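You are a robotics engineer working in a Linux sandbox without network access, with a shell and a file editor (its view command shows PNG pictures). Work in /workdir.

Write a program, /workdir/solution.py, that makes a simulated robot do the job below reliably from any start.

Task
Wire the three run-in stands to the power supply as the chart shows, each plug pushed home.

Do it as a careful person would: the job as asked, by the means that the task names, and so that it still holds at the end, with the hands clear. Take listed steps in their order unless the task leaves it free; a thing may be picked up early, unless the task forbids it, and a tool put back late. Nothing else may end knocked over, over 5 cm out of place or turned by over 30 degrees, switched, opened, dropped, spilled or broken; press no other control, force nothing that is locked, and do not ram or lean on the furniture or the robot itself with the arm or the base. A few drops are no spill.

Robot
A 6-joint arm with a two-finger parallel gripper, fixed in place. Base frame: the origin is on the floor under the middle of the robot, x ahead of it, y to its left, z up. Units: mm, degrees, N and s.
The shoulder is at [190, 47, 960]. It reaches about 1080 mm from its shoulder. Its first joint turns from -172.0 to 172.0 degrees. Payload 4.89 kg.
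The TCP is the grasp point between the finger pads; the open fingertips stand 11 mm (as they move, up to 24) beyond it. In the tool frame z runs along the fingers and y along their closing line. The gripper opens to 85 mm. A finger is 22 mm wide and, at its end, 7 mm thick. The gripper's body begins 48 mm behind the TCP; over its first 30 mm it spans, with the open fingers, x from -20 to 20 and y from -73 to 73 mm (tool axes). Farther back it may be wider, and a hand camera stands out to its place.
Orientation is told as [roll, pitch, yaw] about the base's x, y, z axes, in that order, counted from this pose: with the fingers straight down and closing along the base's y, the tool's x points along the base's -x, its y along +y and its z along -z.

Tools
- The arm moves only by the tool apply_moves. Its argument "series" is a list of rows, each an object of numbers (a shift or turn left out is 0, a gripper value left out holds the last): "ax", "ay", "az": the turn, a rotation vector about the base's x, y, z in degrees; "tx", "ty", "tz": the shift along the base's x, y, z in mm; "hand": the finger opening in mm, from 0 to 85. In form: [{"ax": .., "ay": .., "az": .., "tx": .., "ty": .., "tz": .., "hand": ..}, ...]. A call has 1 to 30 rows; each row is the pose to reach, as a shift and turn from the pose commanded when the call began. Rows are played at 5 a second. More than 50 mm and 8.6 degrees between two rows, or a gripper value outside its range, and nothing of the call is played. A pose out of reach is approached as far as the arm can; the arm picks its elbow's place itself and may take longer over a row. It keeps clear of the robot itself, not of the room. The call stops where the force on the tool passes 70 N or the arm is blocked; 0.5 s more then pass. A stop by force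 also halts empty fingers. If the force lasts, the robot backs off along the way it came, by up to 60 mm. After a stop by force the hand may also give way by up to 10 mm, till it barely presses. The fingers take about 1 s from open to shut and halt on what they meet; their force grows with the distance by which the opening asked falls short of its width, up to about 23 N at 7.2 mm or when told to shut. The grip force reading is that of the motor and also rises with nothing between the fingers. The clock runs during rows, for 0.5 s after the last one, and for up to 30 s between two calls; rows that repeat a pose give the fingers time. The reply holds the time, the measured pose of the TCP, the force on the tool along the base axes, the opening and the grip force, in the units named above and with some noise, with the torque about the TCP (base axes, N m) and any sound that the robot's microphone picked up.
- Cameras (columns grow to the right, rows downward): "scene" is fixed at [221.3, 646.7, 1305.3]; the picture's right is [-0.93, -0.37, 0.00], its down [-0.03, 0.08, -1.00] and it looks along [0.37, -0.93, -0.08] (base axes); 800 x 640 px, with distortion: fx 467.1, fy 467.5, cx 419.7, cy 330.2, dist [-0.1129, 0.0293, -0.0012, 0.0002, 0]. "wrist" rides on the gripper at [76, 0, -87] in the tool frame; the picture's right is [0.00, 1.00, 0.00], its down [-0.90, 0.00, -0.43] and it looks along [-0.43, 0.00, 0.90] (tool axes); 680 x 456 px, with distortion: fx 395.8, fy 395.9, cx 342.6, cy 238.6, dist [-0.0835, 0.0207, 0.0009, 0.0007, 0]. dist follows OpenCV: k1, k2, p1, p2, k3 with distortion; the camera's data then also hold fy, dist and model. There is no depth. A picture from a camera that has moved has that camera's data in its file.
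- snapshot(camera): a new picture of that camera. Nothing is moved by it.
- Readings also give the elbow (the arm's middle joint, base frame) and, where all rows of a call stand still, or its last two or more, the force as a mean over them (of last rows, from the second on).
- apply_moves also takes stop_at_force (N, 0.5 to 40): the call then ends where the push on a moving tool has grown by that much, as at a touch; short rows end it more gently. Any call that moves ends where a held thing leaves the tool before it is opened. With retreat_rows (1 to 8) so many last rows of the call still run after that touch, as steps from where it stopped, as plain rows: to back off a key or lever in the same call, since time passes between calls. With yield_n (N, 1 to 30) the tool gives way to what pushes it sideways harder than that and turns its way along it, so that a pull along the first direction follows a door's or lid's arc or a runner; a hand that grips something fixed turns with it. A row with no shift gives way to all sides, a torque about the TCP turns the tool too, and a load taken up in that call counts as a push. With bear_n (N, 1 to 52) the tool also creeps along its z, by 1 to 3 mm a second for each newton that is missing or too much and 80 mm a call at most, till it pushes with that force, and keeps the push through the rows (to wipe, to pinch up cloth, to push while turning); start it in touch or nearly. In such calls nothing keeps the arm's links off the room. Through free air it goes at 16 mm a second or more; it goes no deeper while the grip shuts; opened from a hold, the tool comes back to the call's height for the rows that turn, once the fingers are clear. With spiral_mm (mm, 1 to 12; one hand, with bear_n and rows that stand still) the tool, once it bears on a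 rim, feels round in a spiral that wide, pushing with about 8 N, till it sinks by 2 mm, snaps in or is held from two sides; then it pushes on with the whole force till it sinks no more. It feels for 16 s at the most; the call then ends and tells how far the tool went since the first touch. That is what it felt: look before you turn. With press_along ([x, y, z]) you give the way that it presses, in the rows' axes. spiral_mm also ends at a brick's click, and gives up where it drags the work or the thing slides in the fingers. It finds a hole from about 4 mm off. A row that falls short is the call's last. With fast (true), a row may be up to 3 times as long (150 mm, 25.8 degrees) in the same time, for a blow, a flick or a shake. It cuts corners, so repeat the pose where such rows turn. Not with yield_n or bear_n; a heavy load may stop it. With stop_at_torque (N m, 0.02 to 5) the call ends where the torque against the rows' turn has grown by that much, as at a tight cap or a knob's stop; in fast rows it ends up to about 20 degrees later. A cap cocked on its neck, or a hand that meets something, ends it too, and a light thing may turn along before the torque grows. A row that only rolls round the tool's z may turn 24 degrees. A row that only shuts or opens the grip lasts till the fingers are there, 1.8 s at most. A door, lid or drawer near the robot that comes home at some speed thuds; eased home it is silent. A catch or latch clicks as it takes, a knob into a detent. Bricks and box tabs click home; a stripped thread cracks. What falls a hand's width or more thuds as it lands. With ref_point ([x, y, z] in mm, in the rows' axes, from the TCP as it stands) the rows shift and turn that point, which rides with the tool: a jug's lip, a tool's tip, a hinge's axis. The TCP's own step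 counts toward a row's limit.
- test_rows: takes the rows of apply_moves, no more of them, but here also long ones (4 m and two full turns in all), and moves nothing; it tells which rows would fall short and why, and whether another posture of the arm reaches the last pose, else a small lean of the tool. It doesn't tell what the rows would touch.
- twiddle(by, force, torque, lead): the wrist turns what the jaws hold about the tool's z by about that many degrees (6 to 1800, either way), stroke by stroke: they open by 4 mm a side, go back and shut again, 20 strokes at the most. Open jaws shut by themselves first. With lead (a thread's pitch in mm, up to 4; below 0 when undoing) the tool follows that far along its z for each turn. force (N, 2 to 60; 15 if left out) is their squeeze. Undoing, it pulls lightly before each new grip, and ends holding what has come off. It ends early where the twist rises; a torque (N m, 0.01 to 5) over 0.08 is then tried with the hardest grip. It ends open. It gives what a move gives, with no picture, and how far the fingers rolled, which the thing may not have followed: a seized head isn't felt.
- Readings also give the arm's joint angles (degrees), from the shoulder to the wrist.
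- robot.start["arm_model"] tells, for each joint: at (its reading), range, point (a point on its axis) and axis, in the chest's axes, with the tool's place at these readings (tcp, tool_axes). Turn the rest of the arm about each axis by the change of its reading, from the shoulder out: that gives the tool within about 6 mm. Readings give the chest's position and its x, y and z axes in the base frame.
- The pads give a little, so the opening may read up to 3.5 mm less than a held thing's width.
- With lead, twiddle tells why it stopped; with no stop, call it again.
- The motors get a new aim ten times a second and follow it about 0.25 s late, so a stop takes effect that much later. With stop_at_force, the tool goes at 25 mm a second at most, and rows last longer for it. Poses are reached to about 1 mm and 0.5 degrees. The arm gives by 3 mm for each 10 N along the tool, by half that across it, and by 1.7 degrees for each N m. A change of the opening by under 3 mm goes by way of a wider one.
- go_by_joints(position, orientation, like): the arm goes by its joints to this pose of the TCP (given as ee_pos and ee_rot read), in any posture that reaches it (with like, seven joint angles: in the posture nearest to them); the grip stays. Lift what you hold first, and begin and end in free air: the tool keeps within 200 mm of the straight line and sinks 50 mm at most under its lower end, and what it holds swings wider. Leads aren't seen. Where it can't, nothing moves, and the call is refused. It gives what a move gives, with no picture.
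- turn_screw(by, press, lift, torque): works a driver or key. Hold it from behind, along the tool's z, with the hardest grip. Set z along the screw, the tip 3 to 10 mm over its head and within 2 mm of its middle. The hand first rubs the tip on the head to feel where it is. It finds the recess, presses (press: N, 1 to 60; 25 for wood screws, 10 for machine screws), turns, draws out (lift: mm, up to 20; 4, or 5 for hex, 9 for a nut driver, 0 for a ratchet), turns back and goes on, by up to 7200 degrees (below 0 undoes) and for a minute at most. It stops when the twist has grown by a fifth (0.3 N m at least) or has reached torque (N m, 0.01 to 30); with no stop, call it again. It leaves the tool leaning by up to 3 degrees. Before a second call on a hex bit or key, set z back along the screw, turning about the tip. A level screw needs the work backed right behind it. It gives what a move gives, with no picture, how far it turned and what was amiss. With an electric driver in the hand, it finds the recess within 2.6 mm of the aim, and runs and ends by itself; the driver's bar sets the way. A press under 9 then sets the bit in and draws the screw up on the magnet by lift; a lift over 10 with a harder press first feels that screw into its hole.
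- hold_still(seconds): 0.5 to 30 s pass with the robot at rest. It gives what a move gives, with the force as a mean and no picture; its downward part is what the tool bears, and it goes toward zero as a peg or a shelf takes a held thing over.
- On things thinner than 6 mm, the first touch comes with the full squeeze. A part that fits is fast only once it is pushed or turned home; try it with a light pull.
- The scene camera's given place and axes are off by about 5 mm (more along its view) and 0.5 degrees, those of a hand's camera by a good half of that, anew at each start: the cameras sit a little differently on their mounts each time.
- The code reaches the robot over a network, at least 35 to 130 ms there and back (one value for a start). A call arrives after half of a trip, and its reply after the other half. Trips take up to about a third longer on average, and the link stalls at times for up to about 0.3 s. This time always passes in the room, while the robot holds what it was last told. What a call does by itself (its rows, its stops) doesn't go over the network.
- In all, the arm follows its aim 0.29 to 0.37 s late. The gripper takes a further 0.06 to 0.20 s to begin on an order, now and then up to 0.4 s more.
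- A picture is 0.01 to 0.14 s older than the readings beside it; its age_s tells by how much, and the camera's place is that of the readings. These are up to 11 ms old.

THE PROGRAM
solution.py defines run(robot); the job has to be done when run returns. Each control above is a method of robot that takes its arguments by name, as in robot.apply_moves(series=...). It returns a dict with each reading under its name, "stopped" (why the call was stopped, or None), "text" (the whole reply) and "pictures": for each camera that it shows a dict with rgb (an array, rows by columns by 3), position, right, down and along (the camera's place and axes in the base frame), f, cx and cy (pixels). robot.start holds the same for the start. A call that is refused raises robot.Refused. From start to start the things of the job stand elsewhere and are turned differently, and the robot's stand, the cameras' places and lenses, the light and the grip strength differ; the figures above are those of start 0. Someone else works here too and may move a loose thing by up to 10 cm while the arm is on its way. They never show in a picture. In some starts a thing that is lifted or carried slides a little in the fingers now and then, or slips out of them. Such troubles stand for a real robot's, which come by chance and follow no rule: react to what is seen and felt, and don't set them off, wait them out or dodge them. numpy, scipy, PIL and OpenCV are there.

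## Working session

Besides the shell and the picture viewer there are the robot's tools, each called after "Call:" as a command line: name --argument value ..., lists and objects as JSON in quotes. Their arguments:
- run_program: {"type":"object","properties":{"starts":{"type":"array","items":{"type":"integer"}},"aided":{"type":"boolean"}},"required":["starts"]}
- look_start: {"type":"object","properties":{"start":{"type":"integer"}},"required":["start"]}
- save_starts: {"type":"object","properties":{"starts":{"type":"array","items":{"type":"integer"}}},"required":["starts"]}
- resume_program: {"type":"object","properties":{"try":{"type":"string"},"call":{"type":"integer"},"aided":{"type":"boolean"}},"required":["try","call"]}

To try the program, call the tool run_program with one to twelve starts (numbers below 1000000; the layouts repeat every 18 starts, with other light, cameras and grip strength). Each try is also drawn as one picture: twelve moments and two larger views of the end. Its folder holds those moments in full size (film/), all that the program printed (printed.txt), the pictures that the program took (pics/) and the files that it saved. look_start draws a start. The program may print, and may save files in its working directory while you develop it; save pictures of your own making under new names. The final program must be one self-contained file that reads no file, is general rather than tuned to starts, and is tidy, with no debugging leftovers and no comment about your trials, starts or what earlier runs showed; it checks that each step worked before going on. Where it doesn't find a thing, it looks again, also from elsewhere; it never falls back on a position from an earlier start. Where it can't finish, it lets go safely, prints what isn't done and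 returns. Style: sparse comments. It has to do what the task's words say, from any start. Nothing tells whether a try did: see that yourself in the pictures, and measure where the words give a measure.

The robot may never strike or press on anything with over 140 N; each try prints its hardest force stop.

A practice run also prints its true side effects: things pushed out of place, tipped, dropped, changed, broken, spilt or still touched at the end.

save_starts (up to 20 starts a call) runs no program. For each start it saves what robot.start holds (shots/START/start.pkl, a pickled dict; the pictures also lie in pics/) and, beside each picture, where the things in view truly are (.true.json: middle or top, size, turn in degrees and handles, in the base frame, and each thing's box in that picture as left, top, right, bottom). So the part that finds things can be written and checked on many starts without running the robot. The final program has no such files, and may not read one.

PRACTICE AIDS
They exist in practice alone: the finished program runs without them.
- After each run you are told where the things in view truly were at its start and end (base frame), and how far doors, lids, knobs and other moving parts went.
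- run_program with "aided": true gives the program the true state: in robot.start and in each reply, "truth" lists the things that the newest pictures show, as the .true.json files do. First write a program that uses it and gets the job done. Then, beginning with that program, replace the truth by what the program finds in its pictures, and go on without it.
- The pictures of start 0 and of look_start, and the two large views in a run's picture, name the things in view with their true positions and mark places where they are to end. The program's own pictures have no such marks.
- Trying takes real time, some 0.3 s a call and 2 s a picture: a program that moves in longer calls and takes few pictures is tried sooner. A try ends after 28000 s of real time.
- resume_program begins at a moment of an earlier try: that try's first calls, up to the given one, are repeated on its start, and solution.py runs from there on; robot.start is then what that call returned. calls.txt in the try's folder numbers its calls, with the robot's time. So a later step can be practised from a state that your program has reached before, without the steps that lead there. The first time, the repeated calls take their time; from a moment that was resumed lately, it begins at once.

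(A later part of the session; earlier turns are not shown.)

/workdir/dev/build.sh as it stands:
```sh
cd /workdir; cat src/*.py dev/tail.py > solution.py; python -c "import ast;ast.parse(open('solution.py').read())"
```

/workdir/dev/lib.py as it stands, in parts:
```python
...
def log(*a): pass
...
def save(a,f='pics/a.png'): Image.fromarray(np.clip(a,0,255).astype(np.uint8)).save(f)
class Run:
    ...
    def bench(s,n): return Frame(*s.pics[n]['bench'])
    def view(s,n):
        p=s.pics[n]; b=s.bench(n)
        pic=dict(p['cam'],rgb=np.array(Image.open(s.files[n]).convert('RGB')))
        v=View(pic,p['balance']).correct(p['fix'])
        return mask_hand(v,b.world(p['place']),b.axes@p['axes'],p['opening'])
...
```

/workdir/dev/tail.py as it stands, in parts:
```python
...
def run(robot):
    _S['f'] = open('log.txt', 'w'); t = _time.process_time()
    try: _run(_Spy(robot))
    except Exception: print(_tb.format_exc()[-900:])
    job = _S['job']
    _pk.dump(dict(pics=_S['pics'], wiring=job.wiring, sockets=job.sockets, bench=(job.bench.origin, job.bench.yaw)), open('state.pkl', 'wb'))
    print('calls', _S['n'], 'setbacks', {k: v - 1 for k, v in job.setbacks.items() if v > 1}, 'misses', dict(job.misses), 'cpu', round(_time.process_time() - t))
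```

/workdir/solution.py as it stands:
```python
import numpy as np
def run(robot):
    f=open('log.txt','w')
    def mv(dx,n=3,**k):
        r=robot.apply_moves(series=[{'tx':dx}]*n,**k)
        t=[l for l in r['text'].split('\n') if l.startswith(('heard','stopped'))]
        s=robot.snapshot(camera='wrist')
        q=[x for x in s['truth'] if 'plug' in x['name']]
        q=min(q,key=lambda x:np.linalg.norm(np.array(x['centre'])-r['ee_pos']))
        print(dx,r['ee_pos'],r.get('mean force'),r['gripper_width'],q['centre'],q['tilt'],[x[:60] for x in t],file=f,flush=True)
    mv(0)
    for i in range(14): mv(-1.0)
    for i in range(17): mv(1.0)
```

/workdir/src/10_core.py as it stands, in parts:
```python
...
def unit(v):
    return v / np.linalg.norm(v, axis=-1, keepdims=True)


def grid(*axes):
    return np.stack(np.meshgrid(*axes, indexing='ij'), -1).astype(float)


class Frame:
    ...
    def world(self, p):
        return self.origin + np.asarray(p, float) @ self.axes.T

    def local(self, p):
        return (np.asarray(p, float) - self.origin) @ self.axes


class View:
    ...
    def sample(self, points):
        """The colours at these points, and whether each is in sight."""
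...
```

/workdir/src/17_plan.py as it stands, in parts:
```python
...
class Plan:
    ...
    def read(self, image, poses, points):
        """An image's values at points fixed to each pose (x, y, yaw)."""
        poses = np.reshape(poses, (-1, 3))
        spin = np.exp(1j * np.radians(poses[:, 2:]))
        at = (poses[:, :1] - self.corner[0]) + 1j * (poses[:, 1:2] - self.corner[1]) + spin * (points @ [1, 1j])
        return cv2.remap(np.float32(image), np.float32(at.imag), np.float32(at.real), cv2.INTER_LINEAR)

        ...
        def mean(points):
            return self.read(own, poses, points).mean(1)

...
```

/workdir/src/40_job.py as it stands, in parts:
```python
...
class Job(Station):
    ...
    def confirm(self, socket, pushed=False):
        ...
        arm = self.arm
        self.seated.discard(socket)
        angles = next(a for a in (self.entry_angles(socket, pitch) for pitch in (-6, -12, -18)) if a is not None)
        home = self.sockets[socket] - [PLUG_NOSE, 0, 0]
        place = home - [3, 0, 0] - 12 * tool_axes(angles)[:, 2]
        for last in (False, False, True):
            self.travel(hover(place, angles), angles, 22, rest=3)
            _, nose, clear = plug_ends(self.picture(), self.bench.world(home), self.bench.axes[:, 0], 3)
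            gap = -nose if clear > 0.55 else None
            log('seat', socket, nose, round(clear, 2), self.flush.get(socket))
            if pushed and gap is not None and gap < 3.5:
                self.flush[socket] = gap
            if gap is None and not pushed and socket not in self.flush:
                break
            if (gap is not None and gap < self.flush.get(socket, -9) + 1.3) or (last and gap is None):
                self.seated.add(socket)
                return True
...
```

View /workdir/start0/pics/000_scene.png

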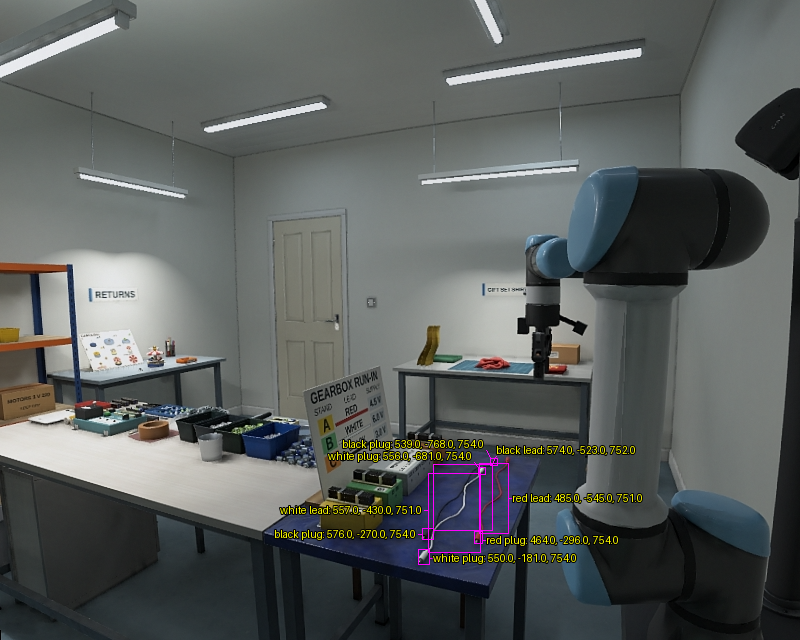

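```bash
cd /workdir && cat > dev/t21.py <<'E'
from lib import *
full=[];empty=[]
for d in sys.argv[1:]:
    r=Run(d); ns=list(r.pics)
    for k,n in enumerate(ns[:-1]):
        p=r.pics[n]
        if p['hold'] is None or not r.pics[ns[k+1]]['seated']-p['seated']: continue
        m=ns[k+1]; b=r.bench(m); q=r.pics[m]; v=r.view(m)
        new=q['seated']-p['seated']
        for so,c in q['sockets'].items():
            P=c+grid(np.arange(12,-50,-.4),np.arange(16,-16,-.4),[0])[:,:,0]
            im=(np.log(v.sample(b.world(P))[0]+6)-2.3)*78
            if so in new: full.append(im)
            elif so not in q['seated'] and abs(c[1]-q['place'][1])<60: empty.append(im)
def rows(a,n=16):
    a=a+[a[0]*0]*(-len(a)%n)
    return np.vstack([np.hstack(a[i:i+n]) for i in range(0,len(a),n)])
save(np.vstack([rows(full),rows(empty)]))
E
PYTHONPATH=$PYTHONPATH:dev python dev/t21.py runs/009_start{4,7,9,13,14}
```

```text
(no output)
```

View /workdir/pics/a.png

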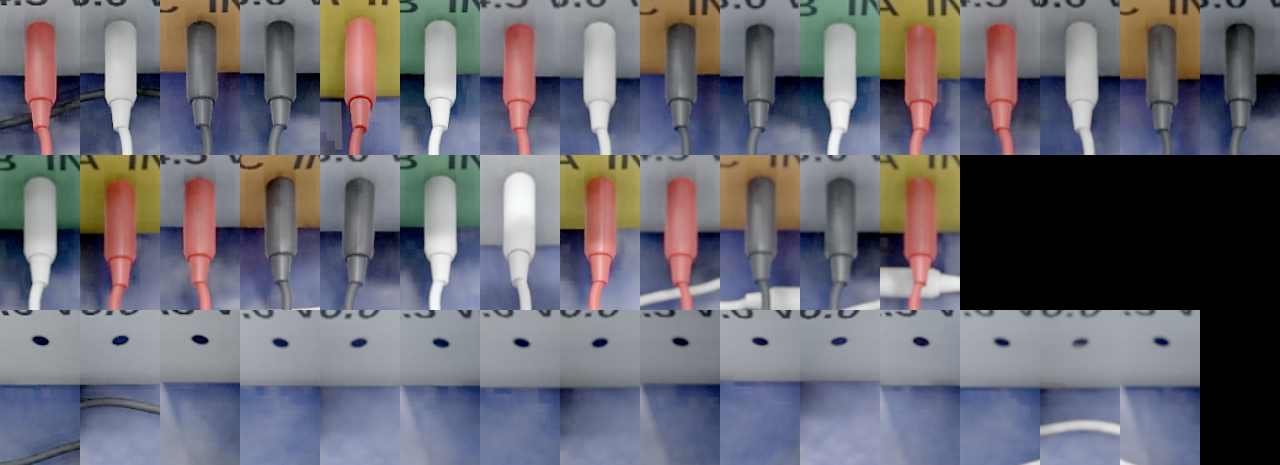

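```bash
cd /workdir && cat > src/18_outline.py <<'E'


def plug_ends(view, centre, axis, ahead):
    """How far a plug's tail and nose show ahead of where they should be, and how clear its flanks are."""
    side = unit(np.cross(view.eye - centre, axis))
    axes = np.array([axis, side, np.cross(axis, side)])
    shifts = np.arange(-11, ahead, 0.25)

    def edge(points, outward):
        places = centre + (np.array(points) + shifts[:, None, None] * [1, 0, 0]) @ axes
        inner, outer = (np.log(view.sample(places + k * np.array(outward) @ axes)[0] + 6) for k in (-0.7, 0.7))
        return np.tanh(np.linalg.norm(outer - inner, axis=-1) / 0.5).mean(1)

    def flanks(along, radius):
        return [edge([(u, k * radius(u), 0) for u in along], (0, k, 0)) for k in (-1, 1)]

    def relief(u):
        return 3.2 + max(u + PLUG_TIP, 0) / 10

    arc = np.radians(np.arange(25, 156, 10))
    rim = np.stack([0 * arc, np.cos(arc), np.sin(arc)], 1)
    nose = edge(5.8 * rim + [PLUG_NOSE, 0, 0], 0.4 * rim + [1, 0, 0]).argmax()
    tail = (np.mean(flanks(range(-25, -18), relief), 0) - 0.7 * np.min(flanks(range(-31, -26), relief), 0)
            + edge([(-PLUG_TIP, k, -1.8) for k in (-2.8, -2.3, 2.3, 2.8)], (1.3, 0, 0))).argmax()
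    body = np.max([flanks(range(2, 14), lambda _: PLUG_RADIUS + extra) for extra in (-2, -1, 0, 1, 2)], 0)
    return shifts[tail], shifts[nose], body[:, nose].min()
E
cat > dev/t20.py <<'E'
from lib import *
out=[];full=[]
for d in sys.argv[1:]:
    r=Run(d); ns=list(r.pics)
    for k,n in enumerate(ns):
        p=r.pics[n]
        if p['hold'] is None or not r.pics[ns[k+1]]['seated']-p['seated']: continue
        m=ns[k+1]; b=r.bench(m); q=r.pics[m]
        for so,c in q['sockets'].items():
            e=plug_ends(r.view(m),b.world(c+[-15,0,0]),b.axes[:,0],3)
            if so not in q['seated'] and abs(c[1]-q['place'][1])<125: out.append(e[2])
            elif so in q['seated']-p['seated']: full.append(e[1:])
print(np.sort(out)); print(np.array(full).T)
E
PYTHONPATH=$PYTHONPATH:dev python dev/t20.py runs/009_start{4,7,9,13,14}
```

```text
[0.04 0.04 0.04 0.05 0.05 0.05 0.05 0.05 0.05 0.05 0.05 0.05 0.05 0.05 0.05 0.05 0.06 0.06 0.06 0.06 0.06 0.06 0.06 0.06 0.06 0.06 0.06 0.06 0.06 0.07 0.07 0.07 0.07 0.07 0.07 0.08 0.09 0.09 0.1 ]
[[ 0.   -0.25  0.25  0.25 -0.75  0.   -1.   -0.75 -0.5  -1.   -1.   -1.5  -1.   -0.75 -1.25 -0.5  -0.5  -1.75 -0.5   0.25 -0.75  0.    0.   -0.25 -0.75  0.   -0.75 -0.75]
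 [ 0.83  0.98  0.91  0.84  0.84  1.    0.87  0.92  0.86  0.93  0.99  0.77  0.86  0.88  0.85  0.87  0.99  0.74  0.86  0.84  0.93  0.98  0.99  0.77  0.85  0.8   0.89  0.66]]
```

```bash
cd /workdir && sed -i 's/gap = -nose if clear > 0.55 else None/gap = -nose if clear > 0.35 else None/' src/40_job.py && sh dev/build.sh
```

```text
(no output)
```

Call:
run_program --starts '[6,14,16,17]' --aided true

```text
start 6: the program ran to its end; ended at 399 s after 216 calls; force stops 0; side effects: none; picture: runs/011_start6/film.png
truly, at the start (base frame, mm): red lead middle [484.0, 313.0, 751.0]; red plug middle [235.0, 310.0, 754.0], turned 90.0 degrees; red plug middle [734.0, 308.0, 754.0], turned -91.0 degrees; white lead middle [547.0, 459.0, 752.0]; white plug middle [307.0, 518.0, 754.0], turned -101.0 degrees; white plug middle [786.0, 387.0, 754.0], turned 76.0 degrees; black lead middle [523.0, 460.0, 751.0]; black plug middle [273.0, 450.0, 754.0], turned 86.0 degrees; black plug middle [770.0, 468.0, 754.0], turned -92.0 degrees
truly, at the end (base frame, mm): red lead middle [460.0, 426.0, 766.0]; red plug middle [300.0, 535.0, 785.0], turned -20.0 degrees; red plug middle [618.0, 535.0, 784.0], turned 167.0 degrees; white lead middle [545.0, 412.0, 766.0]; white plug middle [420.0, 535.0, 785.0], turned -27.0 degrees; white plug middle [664.0, 535.0, 784.0], turned 150.0 degrees; black lead middle [675.0, 408.0, 764.0]; black plug middle [572.0, 535.0, 784.0], turned -5.0 degrees; black plug middle [775.0, 535.0, 785.0], turned 51.0 degrees; run-in chart middle [550.0, 738.0, 902.0], turned 0.0 degrees
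All plugs are home.
calls 216 setbacks {'B': 1} misses {} cpu 8

start 14: the program ran to its end; ended at 419 s after 235 calls; force stops 0; side effects: none; picture: runs/011_start14/film.png
truly, at the start (base frame, mm): red lead middle [397.0, -403.0, 751.0]; red plug middle [404.0, -154.0, 754.0], turned -2.0 degrees; red plug middle [384.0, -653.0, 754.0], turned 177.0 degrees; white lead middle [622.0, -343.0, 751.0]; white plug middle [623.0, -93.0, 754.0], turned -1.0 degrees; white plug middle [613.0, -593.0, 754.0], turned 179.0 degrees; black lead middle [518.0, -398.0, 751.0]; black plug middle [461.0, -155.0, 754.0], turned 13.0 degrees; run-in chart middle [838.0, -350.0, 902.0], turned -90.0 degrees
truly, at the end (base frame, mm): red lead middle [526.0, -260.0, 767.0]; red plug middle [634.0, -100.0, 785.0], turned -104.0 degrees; red plug middle [635.0, -418.0, 784.0], turned -75.0 degrees; white lead middle [512.0, -346.0, 765.0]; white plug middle [635.0, -220.0, 785.0], turned -136.0 degrees; white plug middle [635.0, -464.0, 785.0], turned -81.0 degrees; black lead middle [507.0, -471.0, 765.0]; black plug middle [635.0, -372.0, 784.0], turned -96.0 degrees; black plug middle [635.0, -575.0, 784.0], turned -81.0 degrees; run-in chart middle [838.0, -350.0, 902.0], turned -90.0 degrees
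All plugs are home.
calls 235 setbacks {'6.0 V': 1, 'B': 1} misses {} cpu 9

start 16: the program ran to its end; ended at 363 s after 197 calls; force stops 0; side effects: none; picture: runs/011_start16/film.png
truly, at the start (base frame, mm): red lead middle [397.0, -605.0, 751.0]; red plug middle [400.0, -355.0, 754.0], turned -1.0 degrees; red plug middle [386.0, -855.0, 754.0], turned 178.0 degrees; white lead middle [478.0, -580.0, 751.0]; white plug middle [505.0, -332.0, 754.0], turned -7.0 degrees; white plug middle [443.0, -827.0, 754.0], turned 173.0 degrees; black lead middle [597.0, -576.0, 751.0]; black plug middle [597.0, -327.0, 754.0], turned -1.0 degrees; black plug middle [590.0, -826.0, 754.0], turned 179.0 degrees
truly, at the end (base frame, mm): red lead middle [526.0, -461.0, 768.0]; red plug middle [635.0, -300.0, 785.0], turned -97.0 degrees; red plug middle [635.0, -618.0, 784.0], turned -89.0 degrees; white lead middle [512.0, -544.0, 765.0]; white plug middle [634.0, -420.0, 785.0], turned -103.0 degrees; white plug middle [635.0, -664.0, 784.0], turned 17.0 degrees; black lead middle [508.0, -676.0, 763.0]; black plug middle [635.0, -572.0, 785.0], turned -121.0 degrees; black plug middle [635.0, -775.0, 784.0], turned 88.0 degrees; run-in chart middle [838.0, -550.0, 902.0], turned -90.0 degrees
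All plugs are home.
calls 197 setbacks {} misses {} cpu 6

start 17: the program ran to its end; ended at 357 s after 202 calls; force stops 0; side effects: none; picture: runs/011_start17/film.png
truly, at the start (base frame, mm): red lead middle [382.0, -525.0, 751.0]; red plug middle [376.0, -275.0, 754.0], turned 1.0 degrees; white lead middle [434.0, -501.0, 751.0]; white plug middle [428.0, -252.0, 754.0], turned 1.0 degrees; black lead middle [544.0, -607.0, 751.0]; black plug middle [548.0, -357.0, 754.0], turned -2.0 degrees
truly, at the end (base frame, mm): red lead middle [476.0, -461.0, 767.0]; red plug middle [585.0, -300.0, 784.0], turned -90.0 degrees; red plug middle [585.0, -618.0, 784.0], turned -70.0 degrees; white lead middle [462.0, -545.0, 765.0]; white plug middle [585.0, -420.0, 785.0], turned -107.0 degrees; white plug middle [585.0, -664.0, 784.0], turned -79.0 degrees; black lead middle [457.0, -667.0, 764.0]; black plug middle [585.0, -572.0, 785.0], turned -102.0 degrees; black plug middle [585.0, -775.0, 784.0], turned -75.0 degrees; run-in chart middle [788.0, -550.0, 902.0], turned -90.0 degrees
All plugs are home.
calls 202 setbacks {} misses {} cpu 7
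```

```bash
cd /workdir && ls runs/011_start6; for s in 6 14; do echo == $s; grep "^##" runs/011_start$s/log.txt | grep -v "option" | cut -c4-90 | tr '\n' ';' | fold -w 2000; echo; done
```

```text
calls.txt
film
film.png
log.txt
pics
printed.txt
solution.py
state.pkl
== 6
hover [-31.8 288.   76.5] [-32.  287.   76.5] 0.98 -0.3;touch 0.3;grip 11.8 [-3.7  0.  24.1];grasp B [-30. 288.  76.] [ 76. -16.  -6.] 25 0 False;lay [-145.    315.     75.95];hover [-241.5 -139.5  -88. ] [-241.  -139.8  -90. ] 1.0 -0.3;touch 0.4;grip 12.3 [-3.4 -0.  19.5];grasp 4.5 V [-242. -139.  -90.] [-89.   0.  -6.] 25 0 True;ends 0.0 0.75;met [-21.7 -23.5  35.5];pushed [-15.9 -23.7  36.4] 1;seat 4.5 V -0.5 0.89 None;hover [-160.  -185.   -98.5] [-160.2 -186.   -99.5] 0.96 -0.3;touch 0.3;grip 12.5 [-2.5  0.  19.4];grasp 6.0 V [-160. -184.  -99.] [-99.   0.  -6.] 25 0 True;ends -0.25 0.75;met [-25.2 -70.   35.9];pushed [-16.3 -69.8  37. ] 2;seat 6.0 V 0.0 0.81 None;hover [ -82.  -173.5  -90. ] [ -81.2 -174.   -90. ] 0.64 -0.3;touch -0.1;grip 12.3 [-3.3  0.  19.5];grasp C [ -83. -172.  -90.] [-90.   0.  -6.] 25 0 True;ends 6.75 3.25;met [ -25.8 -180.7   36.9];pushed [ -17.9 -180.9   37.4] 3;seat C -0.75 0.81 None;hover [-105.2  255.5   75.5] [-105.   255.    76.5] 0.83 -0.15;touch -0.1;grip 12.6 [-2.6  0.  19.3];grasp 3.0 V [-106.  256.   76.] [76.  0. -6.] 25 0 True;ends 3.0 0.25;met [-24.5  22.2  35.9];pushed [-15.3  22.3  36.3] 4;seat 3.0 V -0.25 0.94 None;hover [-240.   344.5   90. ] [-240.   344.5   90. ] 1.0 -0.3;touch 0.3;grip 12.3 [-3.6  0.  19.6];grasp A [-240.  345.   91.] [90.  0. -6.] 25 0 True;ends 1.5 -0.5;met [-24.  296.5  36.9];pushed [-15.1 294.3  37.1] 5;seat A -0.25 0.69 None;hover [-145.   326.2   78.5] [-145.8  326.    78.5] 0.98 -0.3;touch -0.3;grip 12.6 [-2.7  0.  19.3];grasp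 B [-145.  326.   78.] [78.  0. -6.] 25 0 True;ends 1.25 0.5;met [-22.7 174.5  36. ];pushed [-14.8 174.   36.8] 6;seat B 0.0 0.96 None;seat A -0.25 0.72 0.25;seat B 0.0 0.96 -0.0;seat 3.0 V 0.0 0.92 0.25;seat 4.5 V -0.5 0.88 0.5;seat 6.0 V -0.25 0.9 -0.0;seat C -0.5 0.8 0.75;
== 14
hover [ -36. -198.  -90.] [ -35.5 -197.   -88. ] 1.0 -0.3;touch 0.6;grip 12.0 [-2.7 -0.  22.7];grasp 6.0 V [ -35. -198.  -90.] [-90.  16.   0.] 25 0 False;lay [-130.   -210.    -90.46];hover [-25.2 279.   81. ] [-24.8 279.2  80.5] 1.0 -0.3;touch -0.2;grip 11.8 [-2.8 -0.  24.7];grasp B [-25. 279.  77.] [ 81. -22.   0.] 25 0 False;lay [-100.    300.     81.03];hover [-266.  -257.8  -90. ] [-265.5 -257.5  -92. ] 1.0 -0.3;touch 0.6;grip 12.6 [-3.  -0.  19.9];grasp 4.5 V [-266. -258.  -92.] [-90.   0.  -6.] 25 0 True;ends 1.75 -1.0;met [-23.8 -22.3  35.9];pushed [-14.6 -21.9  36.6] 1;seat 4.5 V -0.75 0.85 None;hover [ -82.5 -247.5  -76. ] [ -82.5 -248.5  -77.5] 0.87 -0.3;touch 0.5;grip 12.5 [-2.6 -0.  19.5];grasp C [ -82. -249.  -75.] [-76.   0.  -6.] 25 0 True;ends 2.75 -1.5;met [ -23.2 -179.3   36.3];pushed [ -14.7 -179.3   36.8] 2;seat C -0.5 0.78 None;hover [-190.  247.  102.] [-189.8  248.   104. ] 0.95 -0.25;touch 0.2;grip 12.2 [-2.9 -0.  19.3];grasp 3.0 V [-191.  247.  102.] [102.   0.  -6.] 25 0 True;ends 0.0 -0.25;met [-23.2  23.9  35.9];pushed [-15.6  23.7  36.3] 3;seat 3.0 V -0.5 0.84 None;hover [-135.2 -201.   -77. ] [-136.  -200.   -76.5] 0.97 -0.11;touch -0.0;grip 11.8 [-2.8 -0.  19.3];grasp 6.0 V [-136. -200.  -76.] [-76.   0.  -6.] 25 0 True;ends -0.75 -2.25;met [-21.3 -68.3  36.1];pushed [-13.4 -68.1  36.5] 4;seat 6.0 V -0.5 0.94 None;hover [-240.   275.2   60.5] [-239.5  275.2   62.5] 0.99 -0.3;touch -0.2;grip 12.1 [-2.5  0.  19.1];grasp A [-240.  274.   62.] [61.  0. -6.] 25 0 True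;ends 0.75 0.5;met [-24.2 295.5  37. ];pushed [-16.4 296.   37.4] 5;seat A -1.0 0.68 None;hover [-98.5 310.2  71.5] [-98.5 310.5  72.5] 0.99 -0.28;touch -0.1;grip 12.7 [-3.   0.  19.6];grasp B [-98. 310.  70.] [72.  0. -6.] 25 0 True;ends -0.5 0.25;met [-24.6 175.7  36.2];pushed [-16.1 175.7  37.2] 6;seat B -0.25 0.99 None;seat A -0.75 0.69 1.0;seat B -0.5 0.98 0.25;seat 3.0 V -0.75 0.82 0.5;seat 4.5 V -0.5 0.82 0.75;seat 6.0 V -0.5 0.91 0.5;seat C -1.0 0.74 0.5;
```

View /workdir/runs/011_start14/film.png

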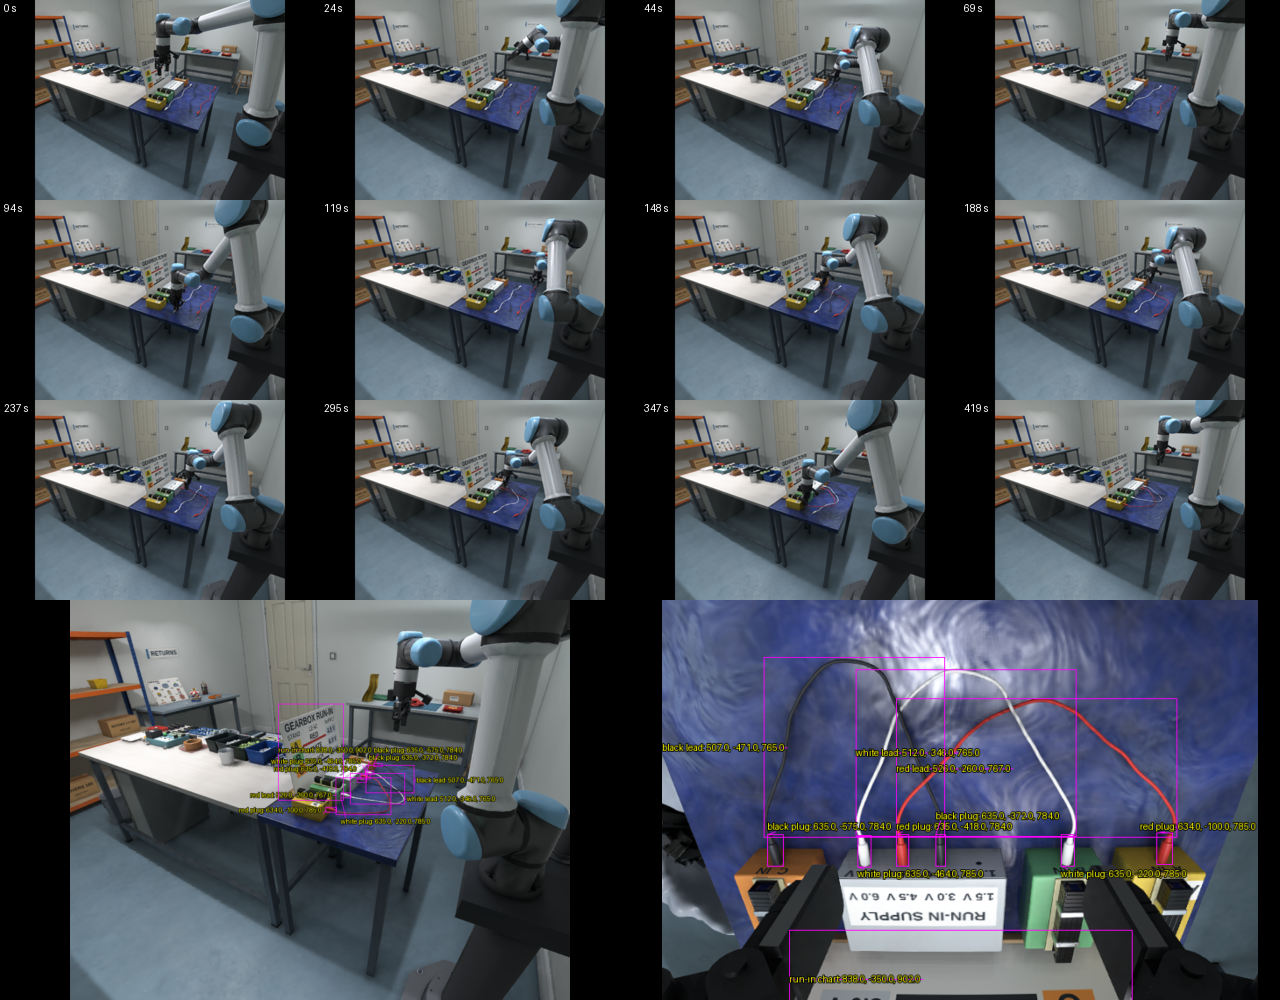

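```bash
cd /workdir && python - <<'E'
s=open('dev/tail.py').read()
s=s.replace("""    print('calls',""","""    tr = robot.snapshot(camera='wrist').get('truth') or []
    if tr and job.sockets:
        pl = [(t['name'].split()[0], job.bench.local(t['centre'])) for t in tr if 'plug' in t['name']]
        want = {'A': 'red', '4.5 V': 'red', 'B': 'white', '6.0 V': 'white', 'C': 'black', '3.0 V': 'black'}
        off = [min((np.linalg.norm(p - job.sockets[s] + [15, 0, 0]) for n, p in pl if n == c), default=99) for s, c in want.items()]
        print('OK' if max(off) < 3.5 else 'BAD %s' % np.round(off), end=' ')
    print('calls',""")
open('dev/tail.py','w').write(s)
E
sh dev/build.sh
```

```text
(no output)
```

Call:
run_program --starts '[18,19,20,21,22,23,25,26,27,28,29,30]' --aided true

```text
start 18: the program ran to its end; ended at 372 s after 196 calls; force stops 0; side effects: none; picture: runs/012_start18/film.png
truly, at the start (base frame, mm): red lead middle [485.0, -545.0, 751.0]; red plug middle [464.0, -296.0, 754.0], turned 4.0 degrees; red plug middle [499.0, -794.0, 754.0], turned -176.0 degrees; white lead middle [557.0, -430.0, 751.0]; white plug middle [550.0, -181.0, 754.0], turned 1.0 degrees; white plug middle [556.0, -681.0, 754.0], turned -179.0 degrees; black lead middle [574.0, -523.0, 752.0]; black plug middle [576.0, -270.0, 754.0], turned -4.0 degrees; black plug middle [539.0, -768.0, 754.0], turned 176.0 degrees
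truly, at the end (base frame, mm): red lead middle [576.0, -411.0, 768.0]; red plug middle [685.0, -250.0, 785.0], turned -100.0 degrees; red plug middle [684.0, -568.0, 785.0], turned -4.0 degrees; white lead middle [562.0, -495.0, 765.0]; white plug middle [685.0, -370.0, 785.0], turned -103.0 degrees; white plug middle [685.0, -614.0, 784.0], turned -41.0 degrees; black lead middle [558.0, -621.0, 765.0]; black plug middle [685.0, -522.0, 785.0], turned -103.0 degrees; black plug middle [685.0, -725.0, 785.0], turned 78.0 degrees; run-in chart middle [889.0, -501.0, 902.0], turned -90.0 degrees
All plugs are home.
OK calls 195 setbacks {} misses {} cpu 7

start 19: the program ran to its end; ended at 560 s after 295 calls; force stops 0; side effects: none; picture: runs/012_start19/film.png
truly, at the start (base frame, mm): red lead middle [402.0, -454.0, 751.0]; red plug middle [419.0, -205.0, 754.0], turned -4.0 degrees; red plug middle [378.0, -703.0, 754.0], turned 175.0 degrees; white lead middle [521.0, -460.0, 752.0]; white plug middle [514.0, -216.0, 754.0], turned -1.0 degrees; white plug middle [513.0, -709.0, 754.0], turned -176.0 degrees; black lead middle [533.0, -334.0, 751.0]; black plug middle [493.0, -88.0, 754.0], turned 8.0 degrees; black plug middle [564.0, -581.0, 754.0], turned -172.0 degrees
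truly, at the end (base frame, mm): red lead middle [542.0, -337.0, 767.0]; red plug middle [634.0, -151.0, 784.0], turned -86.0 degrees; red plug middle [635.0, -468.0, 784.0], turned -144.0 degrees; white lead middle [512.0, -394.0, 766.0]; white plug middle [635.0, -270.0, 785.0], turned -105.0 degrees; white plug middle [635.0, -514.0, 784.0], turned -77.0 degrees; black lead middle [547.0, -506.0, 762.0]; black plug middle [634.0, -422.0, 785.0], turned 102.0 degrees; black plug middle [634.0, -625.0, 784.0], turned -68.0 degrees; run-in chart middle [838.0, -400.0, 902.0], turned -90.0 degrees
All plugs are home.
OK calls 294 setbacks {'3.0 V': 2} misses {'B': 3} cpu 11

start 20: the program ran to its end; ended at 352 s after 195 calls; force stops 0; side effects: none; picture: runs/012_start20/film.png
truly, at the start (base frame, mm): red lead middle [356.0, -367.0, 751.0]; red plug middle [344.0, -118.0, 754.0], turned 2.0 degrees; red plug middle [361.0, -617.0, 754.0], turned -178.0 degrees; white lead middle [452.0, -349.0, 751.0]; white plug middle [429.0, -101.0, 754.0], turned 5.0 degrees; white plug middle [467.0, -599.0, 754.0], turned -176.0 degrees; black lead middle [502.0, -449.0, 751.0]; black plug middle [499.0, -200.0, 754.0], turned 0.0 degrees; black plug middle [498.0, -699.0, 754.0], turned 180.0 degrees
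truly, at the end (base frame, mm): red lead middle [476.0, -311.0, 767.0]; red plug middle [585.0, -150.0, 784.0], turned -96.0 degrees; red plug middle [585.0, -468.0, 784.0], turned -30.0 degrees; white lead middle [462.0, -394.0, 765.0]; white plug middle [585.0, -270.0, 784.0], turned -108.0 degrees; white plug middle [585.0, -514.0, 784.0], turned -85.0 degrees; black lead middle [457.0, -525.0, 764.0]; black plug middle [584.0, -421.0, 785.0], turned -115.0 degrees; black plug middle [585.0, -625.0, 785.0], turned -60.0 degrees; run-in chart middle [788.0, -400.0, 902.0], turned -90.0 degrees
All plugs are home.
OK calls 194 setbacks {} misses {} cpu 7

start 21: the program ran to its end; ended at 371 s after 202 calls; force stops 0; side effects: none; picture: runs/012_start21/film.png
truly, at the start (base frame, mm): red lead middle [405.0, -458.0, 751.0]; red plug middle [391.0, -209.0, 754.0], turned 3.0 degrees; red plug middle [412.0, -708.0, 754.0], turned -178.0 degrees; white lead middle [485.0, -426.0, 751.0]; white plug middle [505.0, -178.0, 754.0], turned -5.0 degrees; white plug middle [457.0, -675.0, 754.0], turned 174.0 degrees; black lead middle [545.0, -405.0, 751.0]; black plug middle [546.0, -156.0, 754.0], turned -1.0 degrees; black plug middle [537.0, -655.0, 754.0], turned 179.0 degrees
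truly, at the end (base frame, mm): red lead middle [526.0, -361.0, 769.0]; red plug middle [634.0, -200.0, 785.0], turned -106.0 degrees; red plug middle [635.0, -518.0, 784.0], turned -77.0 degrees; white lead middle [512.0, -444.0, 765.0]; white plug middle [634.0, -320.0, 785.0], turned -109.0 degrees; white plug middle [635.0, -564.0, 784.0], turned -43.0 degrees; black lead middle [507.0, -575.0, 765.0]; black plug middle [635.0, -472.0, 785.0], turned -97.0 degrees; black plug middle [635.0, -675.0, 784.0], turned -80.0 degrees; run-in chart middle [838.0, -450.0, 902.0], turned -90.0 degrees
All plugs are home.
OK calls 201 setbacks {} misses {} cpu 7

start 22: the program ran to its end; ended at 492 s after 281 calls; force stops 0; side effects: none; picture: runs/012_start22/film.png
truly, at the start (base frame, mm): red lead middle [341.0, -456.0, 751.0]; red plug middle [350.0, -206.0, 754.0], turned -3.0 degrees; red plug middle [324.0, -705.0, 754.0], turned 177.0 degrees; white lead middle [381.0, -504.0, 751.0]; white plug middle [382.0, -255.0, 754.0], turned -1.0 degrees; white plug middle [373.0, -754.0, 754.0], turned 179.0 degrees; black lead middle [527.0, -483.0, 751.0]; black plug middle [519.0, -234.0, 754.0], turned 1.0 degrees; black plug middle [528.0, -733.0, 754.0], turned -179.0 degrees; run-in chart middle [738.0, -500.0, 902.0], turned -90.0 degrees
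truly, at the end (base frame, mm): red lead middle [426.0, -410.0, 768.0]; red plug middle [535.0, -250.0, 784.0], turned -97.0 degrees; red plug middle [534.0, -568.0, 784.0], turned -72.0 degrees; white lead middle [412.0, -495.0, 764.0]; white plug middle [535.0, -370.0, 784.0], turned -98.0 degrees; white plug middle [535.0, -614.0, 784.0], turned 30.0 degrees; black lead middle [407.0, -620.0, 766.0]; black plug middle [535.0, -522.0, 785.0], turned -107.0 degrees; black plug middle [534.0, -725.0, 785.0], turned -75.0 degrees; run-in chart middle [738.0, -500.0, 902.0], turned -90.0 degrees
All plugs are home.
OK calls 280 setbacks {'C': 2, '3.0 V': 1, 'A': 1} misses {} cpu 13

start 23: the program ran to its end; ended at 371 s after 195 calls; force stops 0; side effects: none; picture: runs/012_start23/film.png
truly, at the start (base frame, mm): red lead middle [481.0, -371.0, 751.0]; red plug middle [477.0, -121.0, 754.0], turned 0.0 degrees; red plug middle [477.0, -621.0, 754.0], turned 180.0 degrees; white lead middle [540.0, -425.0, 751.0]; white plug middle [558.0, -176.0, 754.0], turned -5.0 degrees; white plug middle [515.0, -674.0, 754.0], turned 175.0 degrees; black lead middle [627.0, -421.0, 751.0]; black plug middle [651.0, -173.0, 754.0], turned -6.0 degrees; black plug middle [595.0, -669.0, 754.0], turned 173.0 degrees
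truly, at the end (base frame, mm): red lead middle [576.0, -310.0, 766.0]; red plug middle [685.0, -150.0, 784.0], turned -97.0 degrees; red plug middle [685.0, -468.0, 784.0], turned -28.0 degrees; white lead middle [563.0, -395.0, 764.0]; white plug middle [684.0, -270.0, 785.0], turned 169.0 degrees; white plug middle [685.0, -514.0, 784.0], turned 88.0 degrees; black lead middle [558.0, -517.0, 763.0]; black plug middle [685.0, -422.0, 784.0], turned 94.0 degrees; black plug middle [685.0, -625.0, 785.0], turned 6.0 degrees; run-in chart middle [888.0, -400.0, 902.0], turned -90.0 degrees
All plugs are home.
OK calls 194 setbacks {} misses {} cpu 7

start 25: the program ran to its end; ended at 362 s after 197 calls; force stops 0; side effects: none; picture: runs/012_start25/film.png
truly, at the start (base frame, mm): red lead middle [536.0, -279.0, 754.0]; red plug middle [485.0, -35.0, 754.0], turned 12.0 degrees; red plug middle [591.0, -523.0, 754.0], turned -168.0 degrees; white lead middle [471.0, -418.0, 751.0]; white plug middle [527.0, -175.0, 754.0], turned -14.0 degrees; white plug middle [407.0, -660.0, 754.0], turned 166.0 degrees; black lead middle [548.0, -397.0, 751.0]; black plug middle [576.0, -149.0, 754.0], turned -7.0 degrees; black plug middle [512.0, -644.0, 754.0], turned 172.0 degrees
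truly, at the end (base frame, mm): red lead middle [525.0, -260.0, 769.0]; red plug middle [635.0, -100.0, 784.0], turned -94.0 degrees; red plug middle [635.0, -418.0, 784.0], turned -82.0 degrees; white lead middle [512.0, -345.0, 765.0]; white plug middle [634.0, -220.0, 785.0], turned -115.0 degrees; white plug middle [635.0, -464.0, 784.0], turned -49.0 degrees; black lead middle [508.0, -476.0, 763.0]; black plug middle [635.0, -372.0, 784.0], turned -107.0 degrees; black plug middle [635.0, -575.0, 784.0], turned 82.0 degrees; run-in chart middle [838.0, -350.0, 902.0], turned -90.0 degrees
All plugs are home.
OK calls 196 setbacks {} misses {} cpu 8

start 26: the program ran to its end; ended at 382 s after 200 calls; force stops 0; side effects: none; picture: runs/012_start26/film.png
truly, at the start (base frame, mm): red lead middle [480.0, -515.0, 751.0]; red plug middle [446.0, -268.0, 754.0], turned 7.0 degrees; red plug middle [507.0, -764.0, 754.0], turned -174.0 degrees; white lead middle [508.0, -433.0, 751.0]; white plug middle [518.0, -184.0, 754.0], turned -3.0 degrees; white plug middle [489.0, -681.0, 754.0], turned -180.0 degrees; black lead middle [650.0, -420.0, 751.0]; black plug middle [659.0, -171.0, 754.0], turned -3.0 degrees; black plug middle [634.0, -669.0, 754.0], turned 177.0 degrees
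truly, at the end (base frame, mm): red lead middle [576.0, -360.0, 766.0]; red plug middle [685.0, -200.0, 785.0], turned -108.0 degrees; red plug middle [685.0, -518.0, 784.0], turned 7.0 degrees; white lead middle [562.0, -441.0, 765.0]; white plug middle [685.0, -320.0, 784.0], turned -96.0 degrees; white plug middle [685.0, -564.0, 784.0], turned -85.0 degrees; black lead middle [557.0, -570.0, 764.0]; black plug middle [685.0, -472.0, 784.0], turned -102.0 degrees; black plug middle [685.0, -675.0, 784.0], turned -30.0 degrees; run-in chart middle [888.0, -450.0, 902.0], turned -90.0 degrees
All plugs are home.
OK calls 199 setbacks {} misses {} cpu 8

start 27: the program ran to its end; ended at 352 s after 191 calls; force stops 0; side effects: none; picture: runs/012_start27/film.png
truly, at the start (base frame, mm): red lead middle [464.0, -444.0, 751.0]; red plug middle [451.0, -196.0, 754.0], turned 7.0 degrees; red plug middle [469.0, -693.0, 754.0], turned -178.0 degrees; white lead middle [497.0, -519.0, 752.0]; white plug middle [426.0, -284.0, 754.0], turned 24.0 degrees; white plug middle [540.0, -765.0, 754.0], turned -169.0 degrees; black lead middle [607.0, -398.0, 751.0]; black plug middle [620.0, -149.0, 754.0], turned -4.0 degrees; black plug middle [586.0, -648.0, 754.0], turned 176.0 degrees
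truly, at the end (base frame, mm): red lead middle [576.0, -360.0, 766.0]; red plug middle [685.0, -200.0, 785.0], turned -124.0 degrees; red plug middle [685.0, -518.0, 784.0], turned -67.0 degrees; white lead middle [569.0, -440.0, 763.0]; white plug middle [685.0, -320.0, 785.0], turned 109.0 degrees; white plug middle [684.0, -564.0, 785.0], turned -71.0 degrees; black lead middle [558.0, -568.0, 762.0]; black plug middle [685.0, -472.0, 784.0], turned -83.0 degrees; black plug middle [685.0, -675.0, 784.0], turned -83.0 degrees; run-in chart middle [888.0, -395.0, 902.0], turned -90.0 degrees
All plugs are home.
OK calls 190 setbacks {} misses {} cpu 7

start 28: the program ran to its end; ended at 369 s after 195 calls; force stops 0; side effects: none; picture: runs/012_start28/film.png
truly, at the start (base frame, mm): red lead middle [367.0, -566.0, 751.0]; red plug middle [333.0, -319.0, 754.0], turned 7.0 degrees; white lead middle [440.0, -531.0, 751.0]; white plug middle [425.0, -282.0, 754.0], turned 3.0 degrees; white plug middle [447.0, -781.0, 754.0], turned -178.0 degrees; black lead middle [552.0, -501.0, 751.0]; black plug middle [548.0, -251.0, 754.0], turned 0.0 degrees; black plug middle [548.0, -751.0, 754.0], turned 180.0 degrees
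truly, at the end (base frame, mm): red lead middle [476.0, -411.0, 769.0]; red plug middle [585.0, -250.0, 785.0], turned -98.0 degrees; red plug middle [585.0, -568.0, 784.0], turned -81.0 degrees; white lead middle [462.0, -495.0, 766.0]; white plug middle [585.0, -370.0, 784.0], turned -96.0 degrees; white plug middle [585.0, -614.0, 784.0], turned -82.0 degrees; black lead middle [457.0, -617.0, 764.0]; black plug middle [584.0, -521.0, 785.0], turned -104.0 degrees; black plug middle [585.0, -725.0, 784.0], turned 77.0 degrees; run-in chart middle [788.0, -500.0, 902.0], turned -90.0 degrees
All plugs are home.
OK calls 194 setbacks {} misses {} cpu 7

start 29: the program ran to its end; ended at 365 s after 197 calls; force stops 0; side effects: none; picture: runs/012_start29/film.png
truly, at the start (base frame, mm): red lead middle [497.0, -419.0, 751.0]; red plug middle [462.0, -171.0, 754.0], turned 7.0 degrees; red plug middle [525.0, -667.0, 754.0], turned -173.0 degrees; white lead middle [608.0, -323.0, 751.0]; white plug middle [565.0, -77.0, 754.0], turned 10.0 degrees; white plug middle [644.0, -570.0, 754.0], turned -171.0 degrees; black lead middle [618.0, -374.0, 752.0]; black plug middle [646.0, -126.0, 754.0], turned 173.0 degrees; black plug middle [583.0, -621.0, 754.0], turned -8.0 degrees
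truly, at the end (base frame, mm): red lead middle [576.0, -260.0, 766.0]; red plug middle [685.0, -100.0, 783.0], turned -84.0 degrees; red plug middle [685.0, -418.0, 784.0], turned -81.0 degrees; white lead middle [563.0, -346.0, 763.0]; white plug middle [685.0, -220.0, 784.0], turned -98.0 degrees; white plug middle [685.0, -464.0, 784.0], turned -71.0 degrees; black lead middle [557.0, -473.0, 764.0]; black plug middle [685.0, -372.0, 784.0], turned 84.0 degrees; black plug middle [685.0, -575.0, 785.0], turned 4.0 degrees; run-in chart middle [888.0, -350.0, 902.0], turned -90.0 degrees
All plugs are home.
OK calls 196 setbacks {} misses {} cpu 7

start 30: the program ran to its end; ended at 365 s after 200 calls; force stops 0; side effects: none; picture: runs/012_start30/film.png
truly, at the start (base frame, mm): red lead middle [418.0, -403.0, 751.0]; red plug middle [395.0, -154.0, 754.0], turned 5.0 degrees; red plug middle [433.0, -652.0, 754.0], turned -176.0 degrees; white lead middle [503.0, -422.0, 751.0]; white plug middle [510.0, -174.0, 754.0], turned 0.0 degrees; white plug middle [499.0, -673.0, 754.0], turned -177.0 degrees; black lead middle [506.0, -449.0, 752.0]; black plug middle [455.0, -206.0, 754.0], turned -173.0 degrees; black plug middle [557.0, -693.0, 754.0], turned 12.0 degrees
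truly, at the end (base frame, mm): red lead middle [526.0, -311.0, 768.0]; red plug middle [635.0, -150.0, 785.0], turned -102.0 degrees; red plug middle [635.0, -468.0, 784.0], turned -53.0 degrees; white lead middle [512.0, -395.0, 765.0]; white plug middle [635.0, -270.0, 784.0], turned -109.0 degrees; white plug middle [635.0, -514.0, 784.0], turned -91.0 degrees; black lead middle [507.0, -526.0, 764.0]; black plug middle [635.0, -422.0, 784.0], turned -91.0 degrees; black plug middle [635.0, -625.0, 784.0], turned -80.0 degrees; run-in chart middle [838.0, -400.0, 902.0], turned -90.0 degrees
All plugs are home.
OK calls 199 setbacks {} misses {} cpu 7
```

```bash
cd /workdir && cat > dev/brief.sh <<'E'
# brief log: ## lines and notable replies
for d in "$@"; do echo "== $d"; awk '/^##/{ if ($2=="option"){o=o" "$3$4; if($0~/None None/)o=o"(?)"; else if($0~/\] None/)o=o"(x)"; else if ($0~/False/) o=o"(np)"; next} if(o!=""){printf "\n[%s] {%s} ", n, o; o=""}; sub(/^## /,""); printf "%s; ", $0; next} {n=$1} /left the tool|pop|thud|blocked|passed/{printf "<<%s>> ", $0}' $d/log.txt | sed -E 's/\[ +/[/g; s/ +/ /g; s/\. / /g'; echo; done
E
sh dev/brief.sh runs/012_start19 runs/012_start22 | cut -c1-420
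```

```text
== runs/012_start19

[29] { 4.5V 6.0V C[3.0V B[-135.(np) A[-232.} hover [-270.8 -258.2 -93 ] [-270.8 -259.2 -94.5] 1.0 -0.3; touch 1.5; grip 12.5 [-2.6 0 19.4]; grasp 4.5 V [-271 -258 -94.] [-94 0 -6.] 25 0 True; ends -0.25 -1.0; met [-24.2 -23.1 36.4]; pushed [-14.6 -23.4 36.8] 1; seat 4.5 V -0.75 0.91 None; 
[56] { 6.0V C[3.0V B[-136.(np) A[-223.} hover [-136.2 -263.5 -85 ] [-136 -263.8 -86 ] 0.97 -0.06; touch -0.2; grip 12.4 [-4.2 -0 19.5]; grasp 6.0 V [-136 -264 -84.] [-86 0 -6.] 25 0 True; ends -0.5 -1.0; met [-24.5 -68.3 35.8]; pushed [-14.8 -69.2 36.4] 2; seat 6.0 V -0.75 0.94 None; 
[83] { C[3.0V B[-137.(np) A[-224.} hover [-85.5 -134.8 -81.5] [-85.5 -135.2 -79.5] 0.96 -0.3; touch 0.1; grip 12.6 [-3.1 0 19.3]; grasp C [-86 -136 -80.] [-80 0 -6.] 25 0 True; ends 0.75 -0.25; met [-23.6 -180.5 36.7]; pushed [-15.7 -180.4 37.2] 3; seat C -1.0 0.85 None; 
[110] { 3.0V(np) B[-143.(np) A[-224.} hover [-223.2 277 56 ] [-223.2 277 57 ] 0.99 -0.3; touch -0.2; grip 11.8 [-3.6 0 19.7]; grasp A [-224 276 58.] [56 0 -6.] 25 0 True; ends 1.0 -0.75; met [-25.1 295.7 36.3]; pushed [-15.2 294.8 36.9] 4; seat A -1.0 0.83 None; 
[137] { 3.0V(?) B[-143.(np)} hover [-143 249.5 60 ] [-143.2 249 61 ] 0.98 -0.3; 
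[151] { 3.0V(?) B[-142.(np)} hover [-143 249.5 60 ] [-143.2 249.2 60.5] 0.99 -0.3; 
[162] { 3.0V(?) B[-143.(x)} tug [-143 248.] [-201 102 60.] [-236.44 41.63]; touch 0.1; 
[182] { 3.0V B[-174.(np)} hover [-125.2 258.2 -99.5] [-124.5 254.8 -99 ] 0.57 -0.16; touch 1.5; grip 11.9 [-2.3 0 20.4]; grasp 3.0 V [-126 259 80.] [-98 0 -6.] 25 0 True; ends 2.5 4.5; lay [-100 -15 -0.01]; 
[208] { 3.0V(np) B[-174.} hover [-102.5 -15 -180 ] [-101.5 -13.5 -184.5] 0.79 -0.28; touch 0.4; grip 12.0 [-7.3 0 18.3]; grasp 3.0 V [-104 -12 -184.] [-183 0 0.] 19 0 False; lay [-175 -15 177.]; 
[231] { 3.0V B[-174.} hover [-170 -13.2 175.5] [-167.5 -12.2 172 ] 0.8 -0.29; hover [-167.8 -12.5 172.5] [-165.2 -12.5 174 ] 0.82 -0.27; hover [-165.5 -12.8 174 ] [-164.5 -12.5 172 ] 0.81 -0.25; touch -0.0; grip 11.8 [-2.8 -0 19.3]; grasp 3.0 V [-171 -11 174.] [185 0 -6.] 25 0 True; ends -0.5 -3.0; met [-23.3 23.6 35.9]; pushed [-13.5 22.9 37 ] 5; seat 3.0 V -0.75 0.96 None; 
[262] { B[-174.} hover [-173.8 188.8 56.5] [-173.8 188.2 57 ] 0.91 -0.11; touch -0.0; grip 12.3 [-2.4 -0 19.3]; grasp B [-174 188 57.] [57 0 -6.] 25 0 True; ends 1.0 -0.25; met [-23.2 174.7 36.7]; pushed [-14.6 174.8 36.4] 6; seat B -0.75 0.95 None; seat A -1.5 0.8 1.0; seat B -0.75 0.96 0.75; seat 3.0 V -1.0 0.97 0.75; seat 4.5 V -1.25 0.91 0.75; seat 6.0 V -1.0 0.9 0.75; seat C -1.25 0.8 1.0; 
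== runs/012_start22

[29] { 4.5V 6.0V C[(np) 3.0V(np) B[-167 A[-200.} hover [-21 -187 -88.] [-21 -187.5 -86.5] 0.99 -0.3; touch 0.6; grip 10.9 [-2.9 -0 25.7]; grasp C [-22 -188 -87.] [-88 22 -6.] 19 0 False; lay [-100 -195 -87.82]; <<36 53.0 apply1 stop_a=5 p[-68.8 -184.8 49.7] a[-87.8 22.3 -5.7] F[0.6 -0.7 0 ] w0.0 stopped in row 1: the held thing left the tool>> 
[49] { 4.5V 6.0V C[(np) 3.0V(np) B[-167 A[-200.} hover [-30.2 310.2 88.5] [-31 310.8 90 ] 0.96 -0.23; touch 0.0; grip 11.1 [-2.7 0 24.7]; grasp 3.0 V [-31 310 88.] [88 -22 0.] 25 0 False; lay [-100 315 88.36]; 
[71] { 4.5V 6.0V C[3.0V B[-167 A[-200.} hover [-38.2 -179.8 -88.5] [-38.2 -179.2 -86.5] 0.99 -0.3; touch 0.3; grip 12.0 [-6.5 -0 26.2]; grasp C [-39 -180 -86.] [-76 8 -18.] 25 0 True; ends 1.75 4.5; lay [-100 -180 -0.19]; 
[96] { 4.5V 6.0V C[3.0V B[-168 A[-200.} hover [-225 -159.8 -90 ] [-224.8 -159 -93 ] 1.0 -0.31; touch 0.9; grip 12.3 [-2.6 0 20 ]; grasp 4.5 V [-225 -159 -90.] [-92 0 -6.] 25 0 True; ends 1.0 -0.25; met [-21.6 -22.7 36 ]; pushed [-15.2 -23 37.1] 1; seat 4.5 V -0.25 0.88 None; 
[122] { 6.0V C[3.0V B[-167 A[-199.} hover [-175 -209.5 -90 ] [-175 -209.8 -89 ] 0.91 -0.17; touch 0.5; grip 12.2 [-3.4 0 19.8]; grasp 6.0 V [-175 -209 -89.] [-90 0 -6.] 25 0 True; ends 0.75 -0.5; met [-23.9 -68.4 36.4]; pushed [-14.7 -68.8 37.1] 2; seat 6.0 V -0.25 0.94 None; 
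[149] { C[3.0V B[-166 A[-199.} hover [-166.5 300.8 87 ] [-166.8 300 87.5] 0.99 -0.3; hover [-166.8 300.5 87.5] [-167 300.5 86.5] 0.99 -0.3; touch 0.6; grip 12.4 [-3 0 19.8]; grasp B [-166 302 87.] [76 0 -6.] 25 0 True; ends 1.0 1.0; met [-25.5 175.2 35.7]; pushed [-16.8 175.2 36.4] 3; seat B -0.75 0.99 None; 
[178] { C[3.0V A[-199.} hover [-199.8 347.2 76.5] [-199.2 348 77.5] 1.0 -0.3; touch 0.4; grip 12.1 [-3.2 0 19.8]; grasp A [-199 349 78.] [78 0 -6.] 25 0 True; 
[196] { C[3.0V A[-205.} hover [-103.5 260.2 76.5] [-103.5 261 75.5] 0.8 -0.1; touch -0.0; grip 12.2 [-2.8 0 19.3]; grasp 3.0 V [-104 262 78.] [76 0 -6.] 25 0 True; ends 3.75 1.0; met [-23.6 23.1 35.9]; pushed [-17 23.4 36.9] 4; seat 3.0 V -0.75 0.96 None; 
[222] { C[A[-206.} hover [-205.8 350.2 80 ] [-205.8 350 80.5] 1.0 -0.3; touch -0.0; grip 11.9 [-3 0 19.4]; grasp A [-206 350 80.] [80 0 -6.] 25 0 True; ends 1.25 0.25; met [-25.7 295 35.7]; pushed [-16.3 295.4 36.7] 5; seat A -1.25 0.72 None; 
[249] { C[} hover [-91 -210.8 -29.5] [-91.8 -210 -29.5] 0.84 -0.3; touch -0.0; grip 11.8 [-3.2 0 19.4]; grasp C [-91 -210 -28.] [-30 0 -6.] 25 0 True; ends 3.25 0.0; met [-23.5 -180 37.1]; pushed [-16.1 -179.5 37.9] 6; seat C -0.5 0.83 None; seat A -1.25 0.74 1.25; seat B -1.25 0.99 0.75; seat 3.0 V -1.0 0.83 0.75; seat 4.5 V -0.75 0.83 0.25; seat 6.0 V -0.75 0.97 0.25; seat C -0.75 0.79 0.5; 
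```

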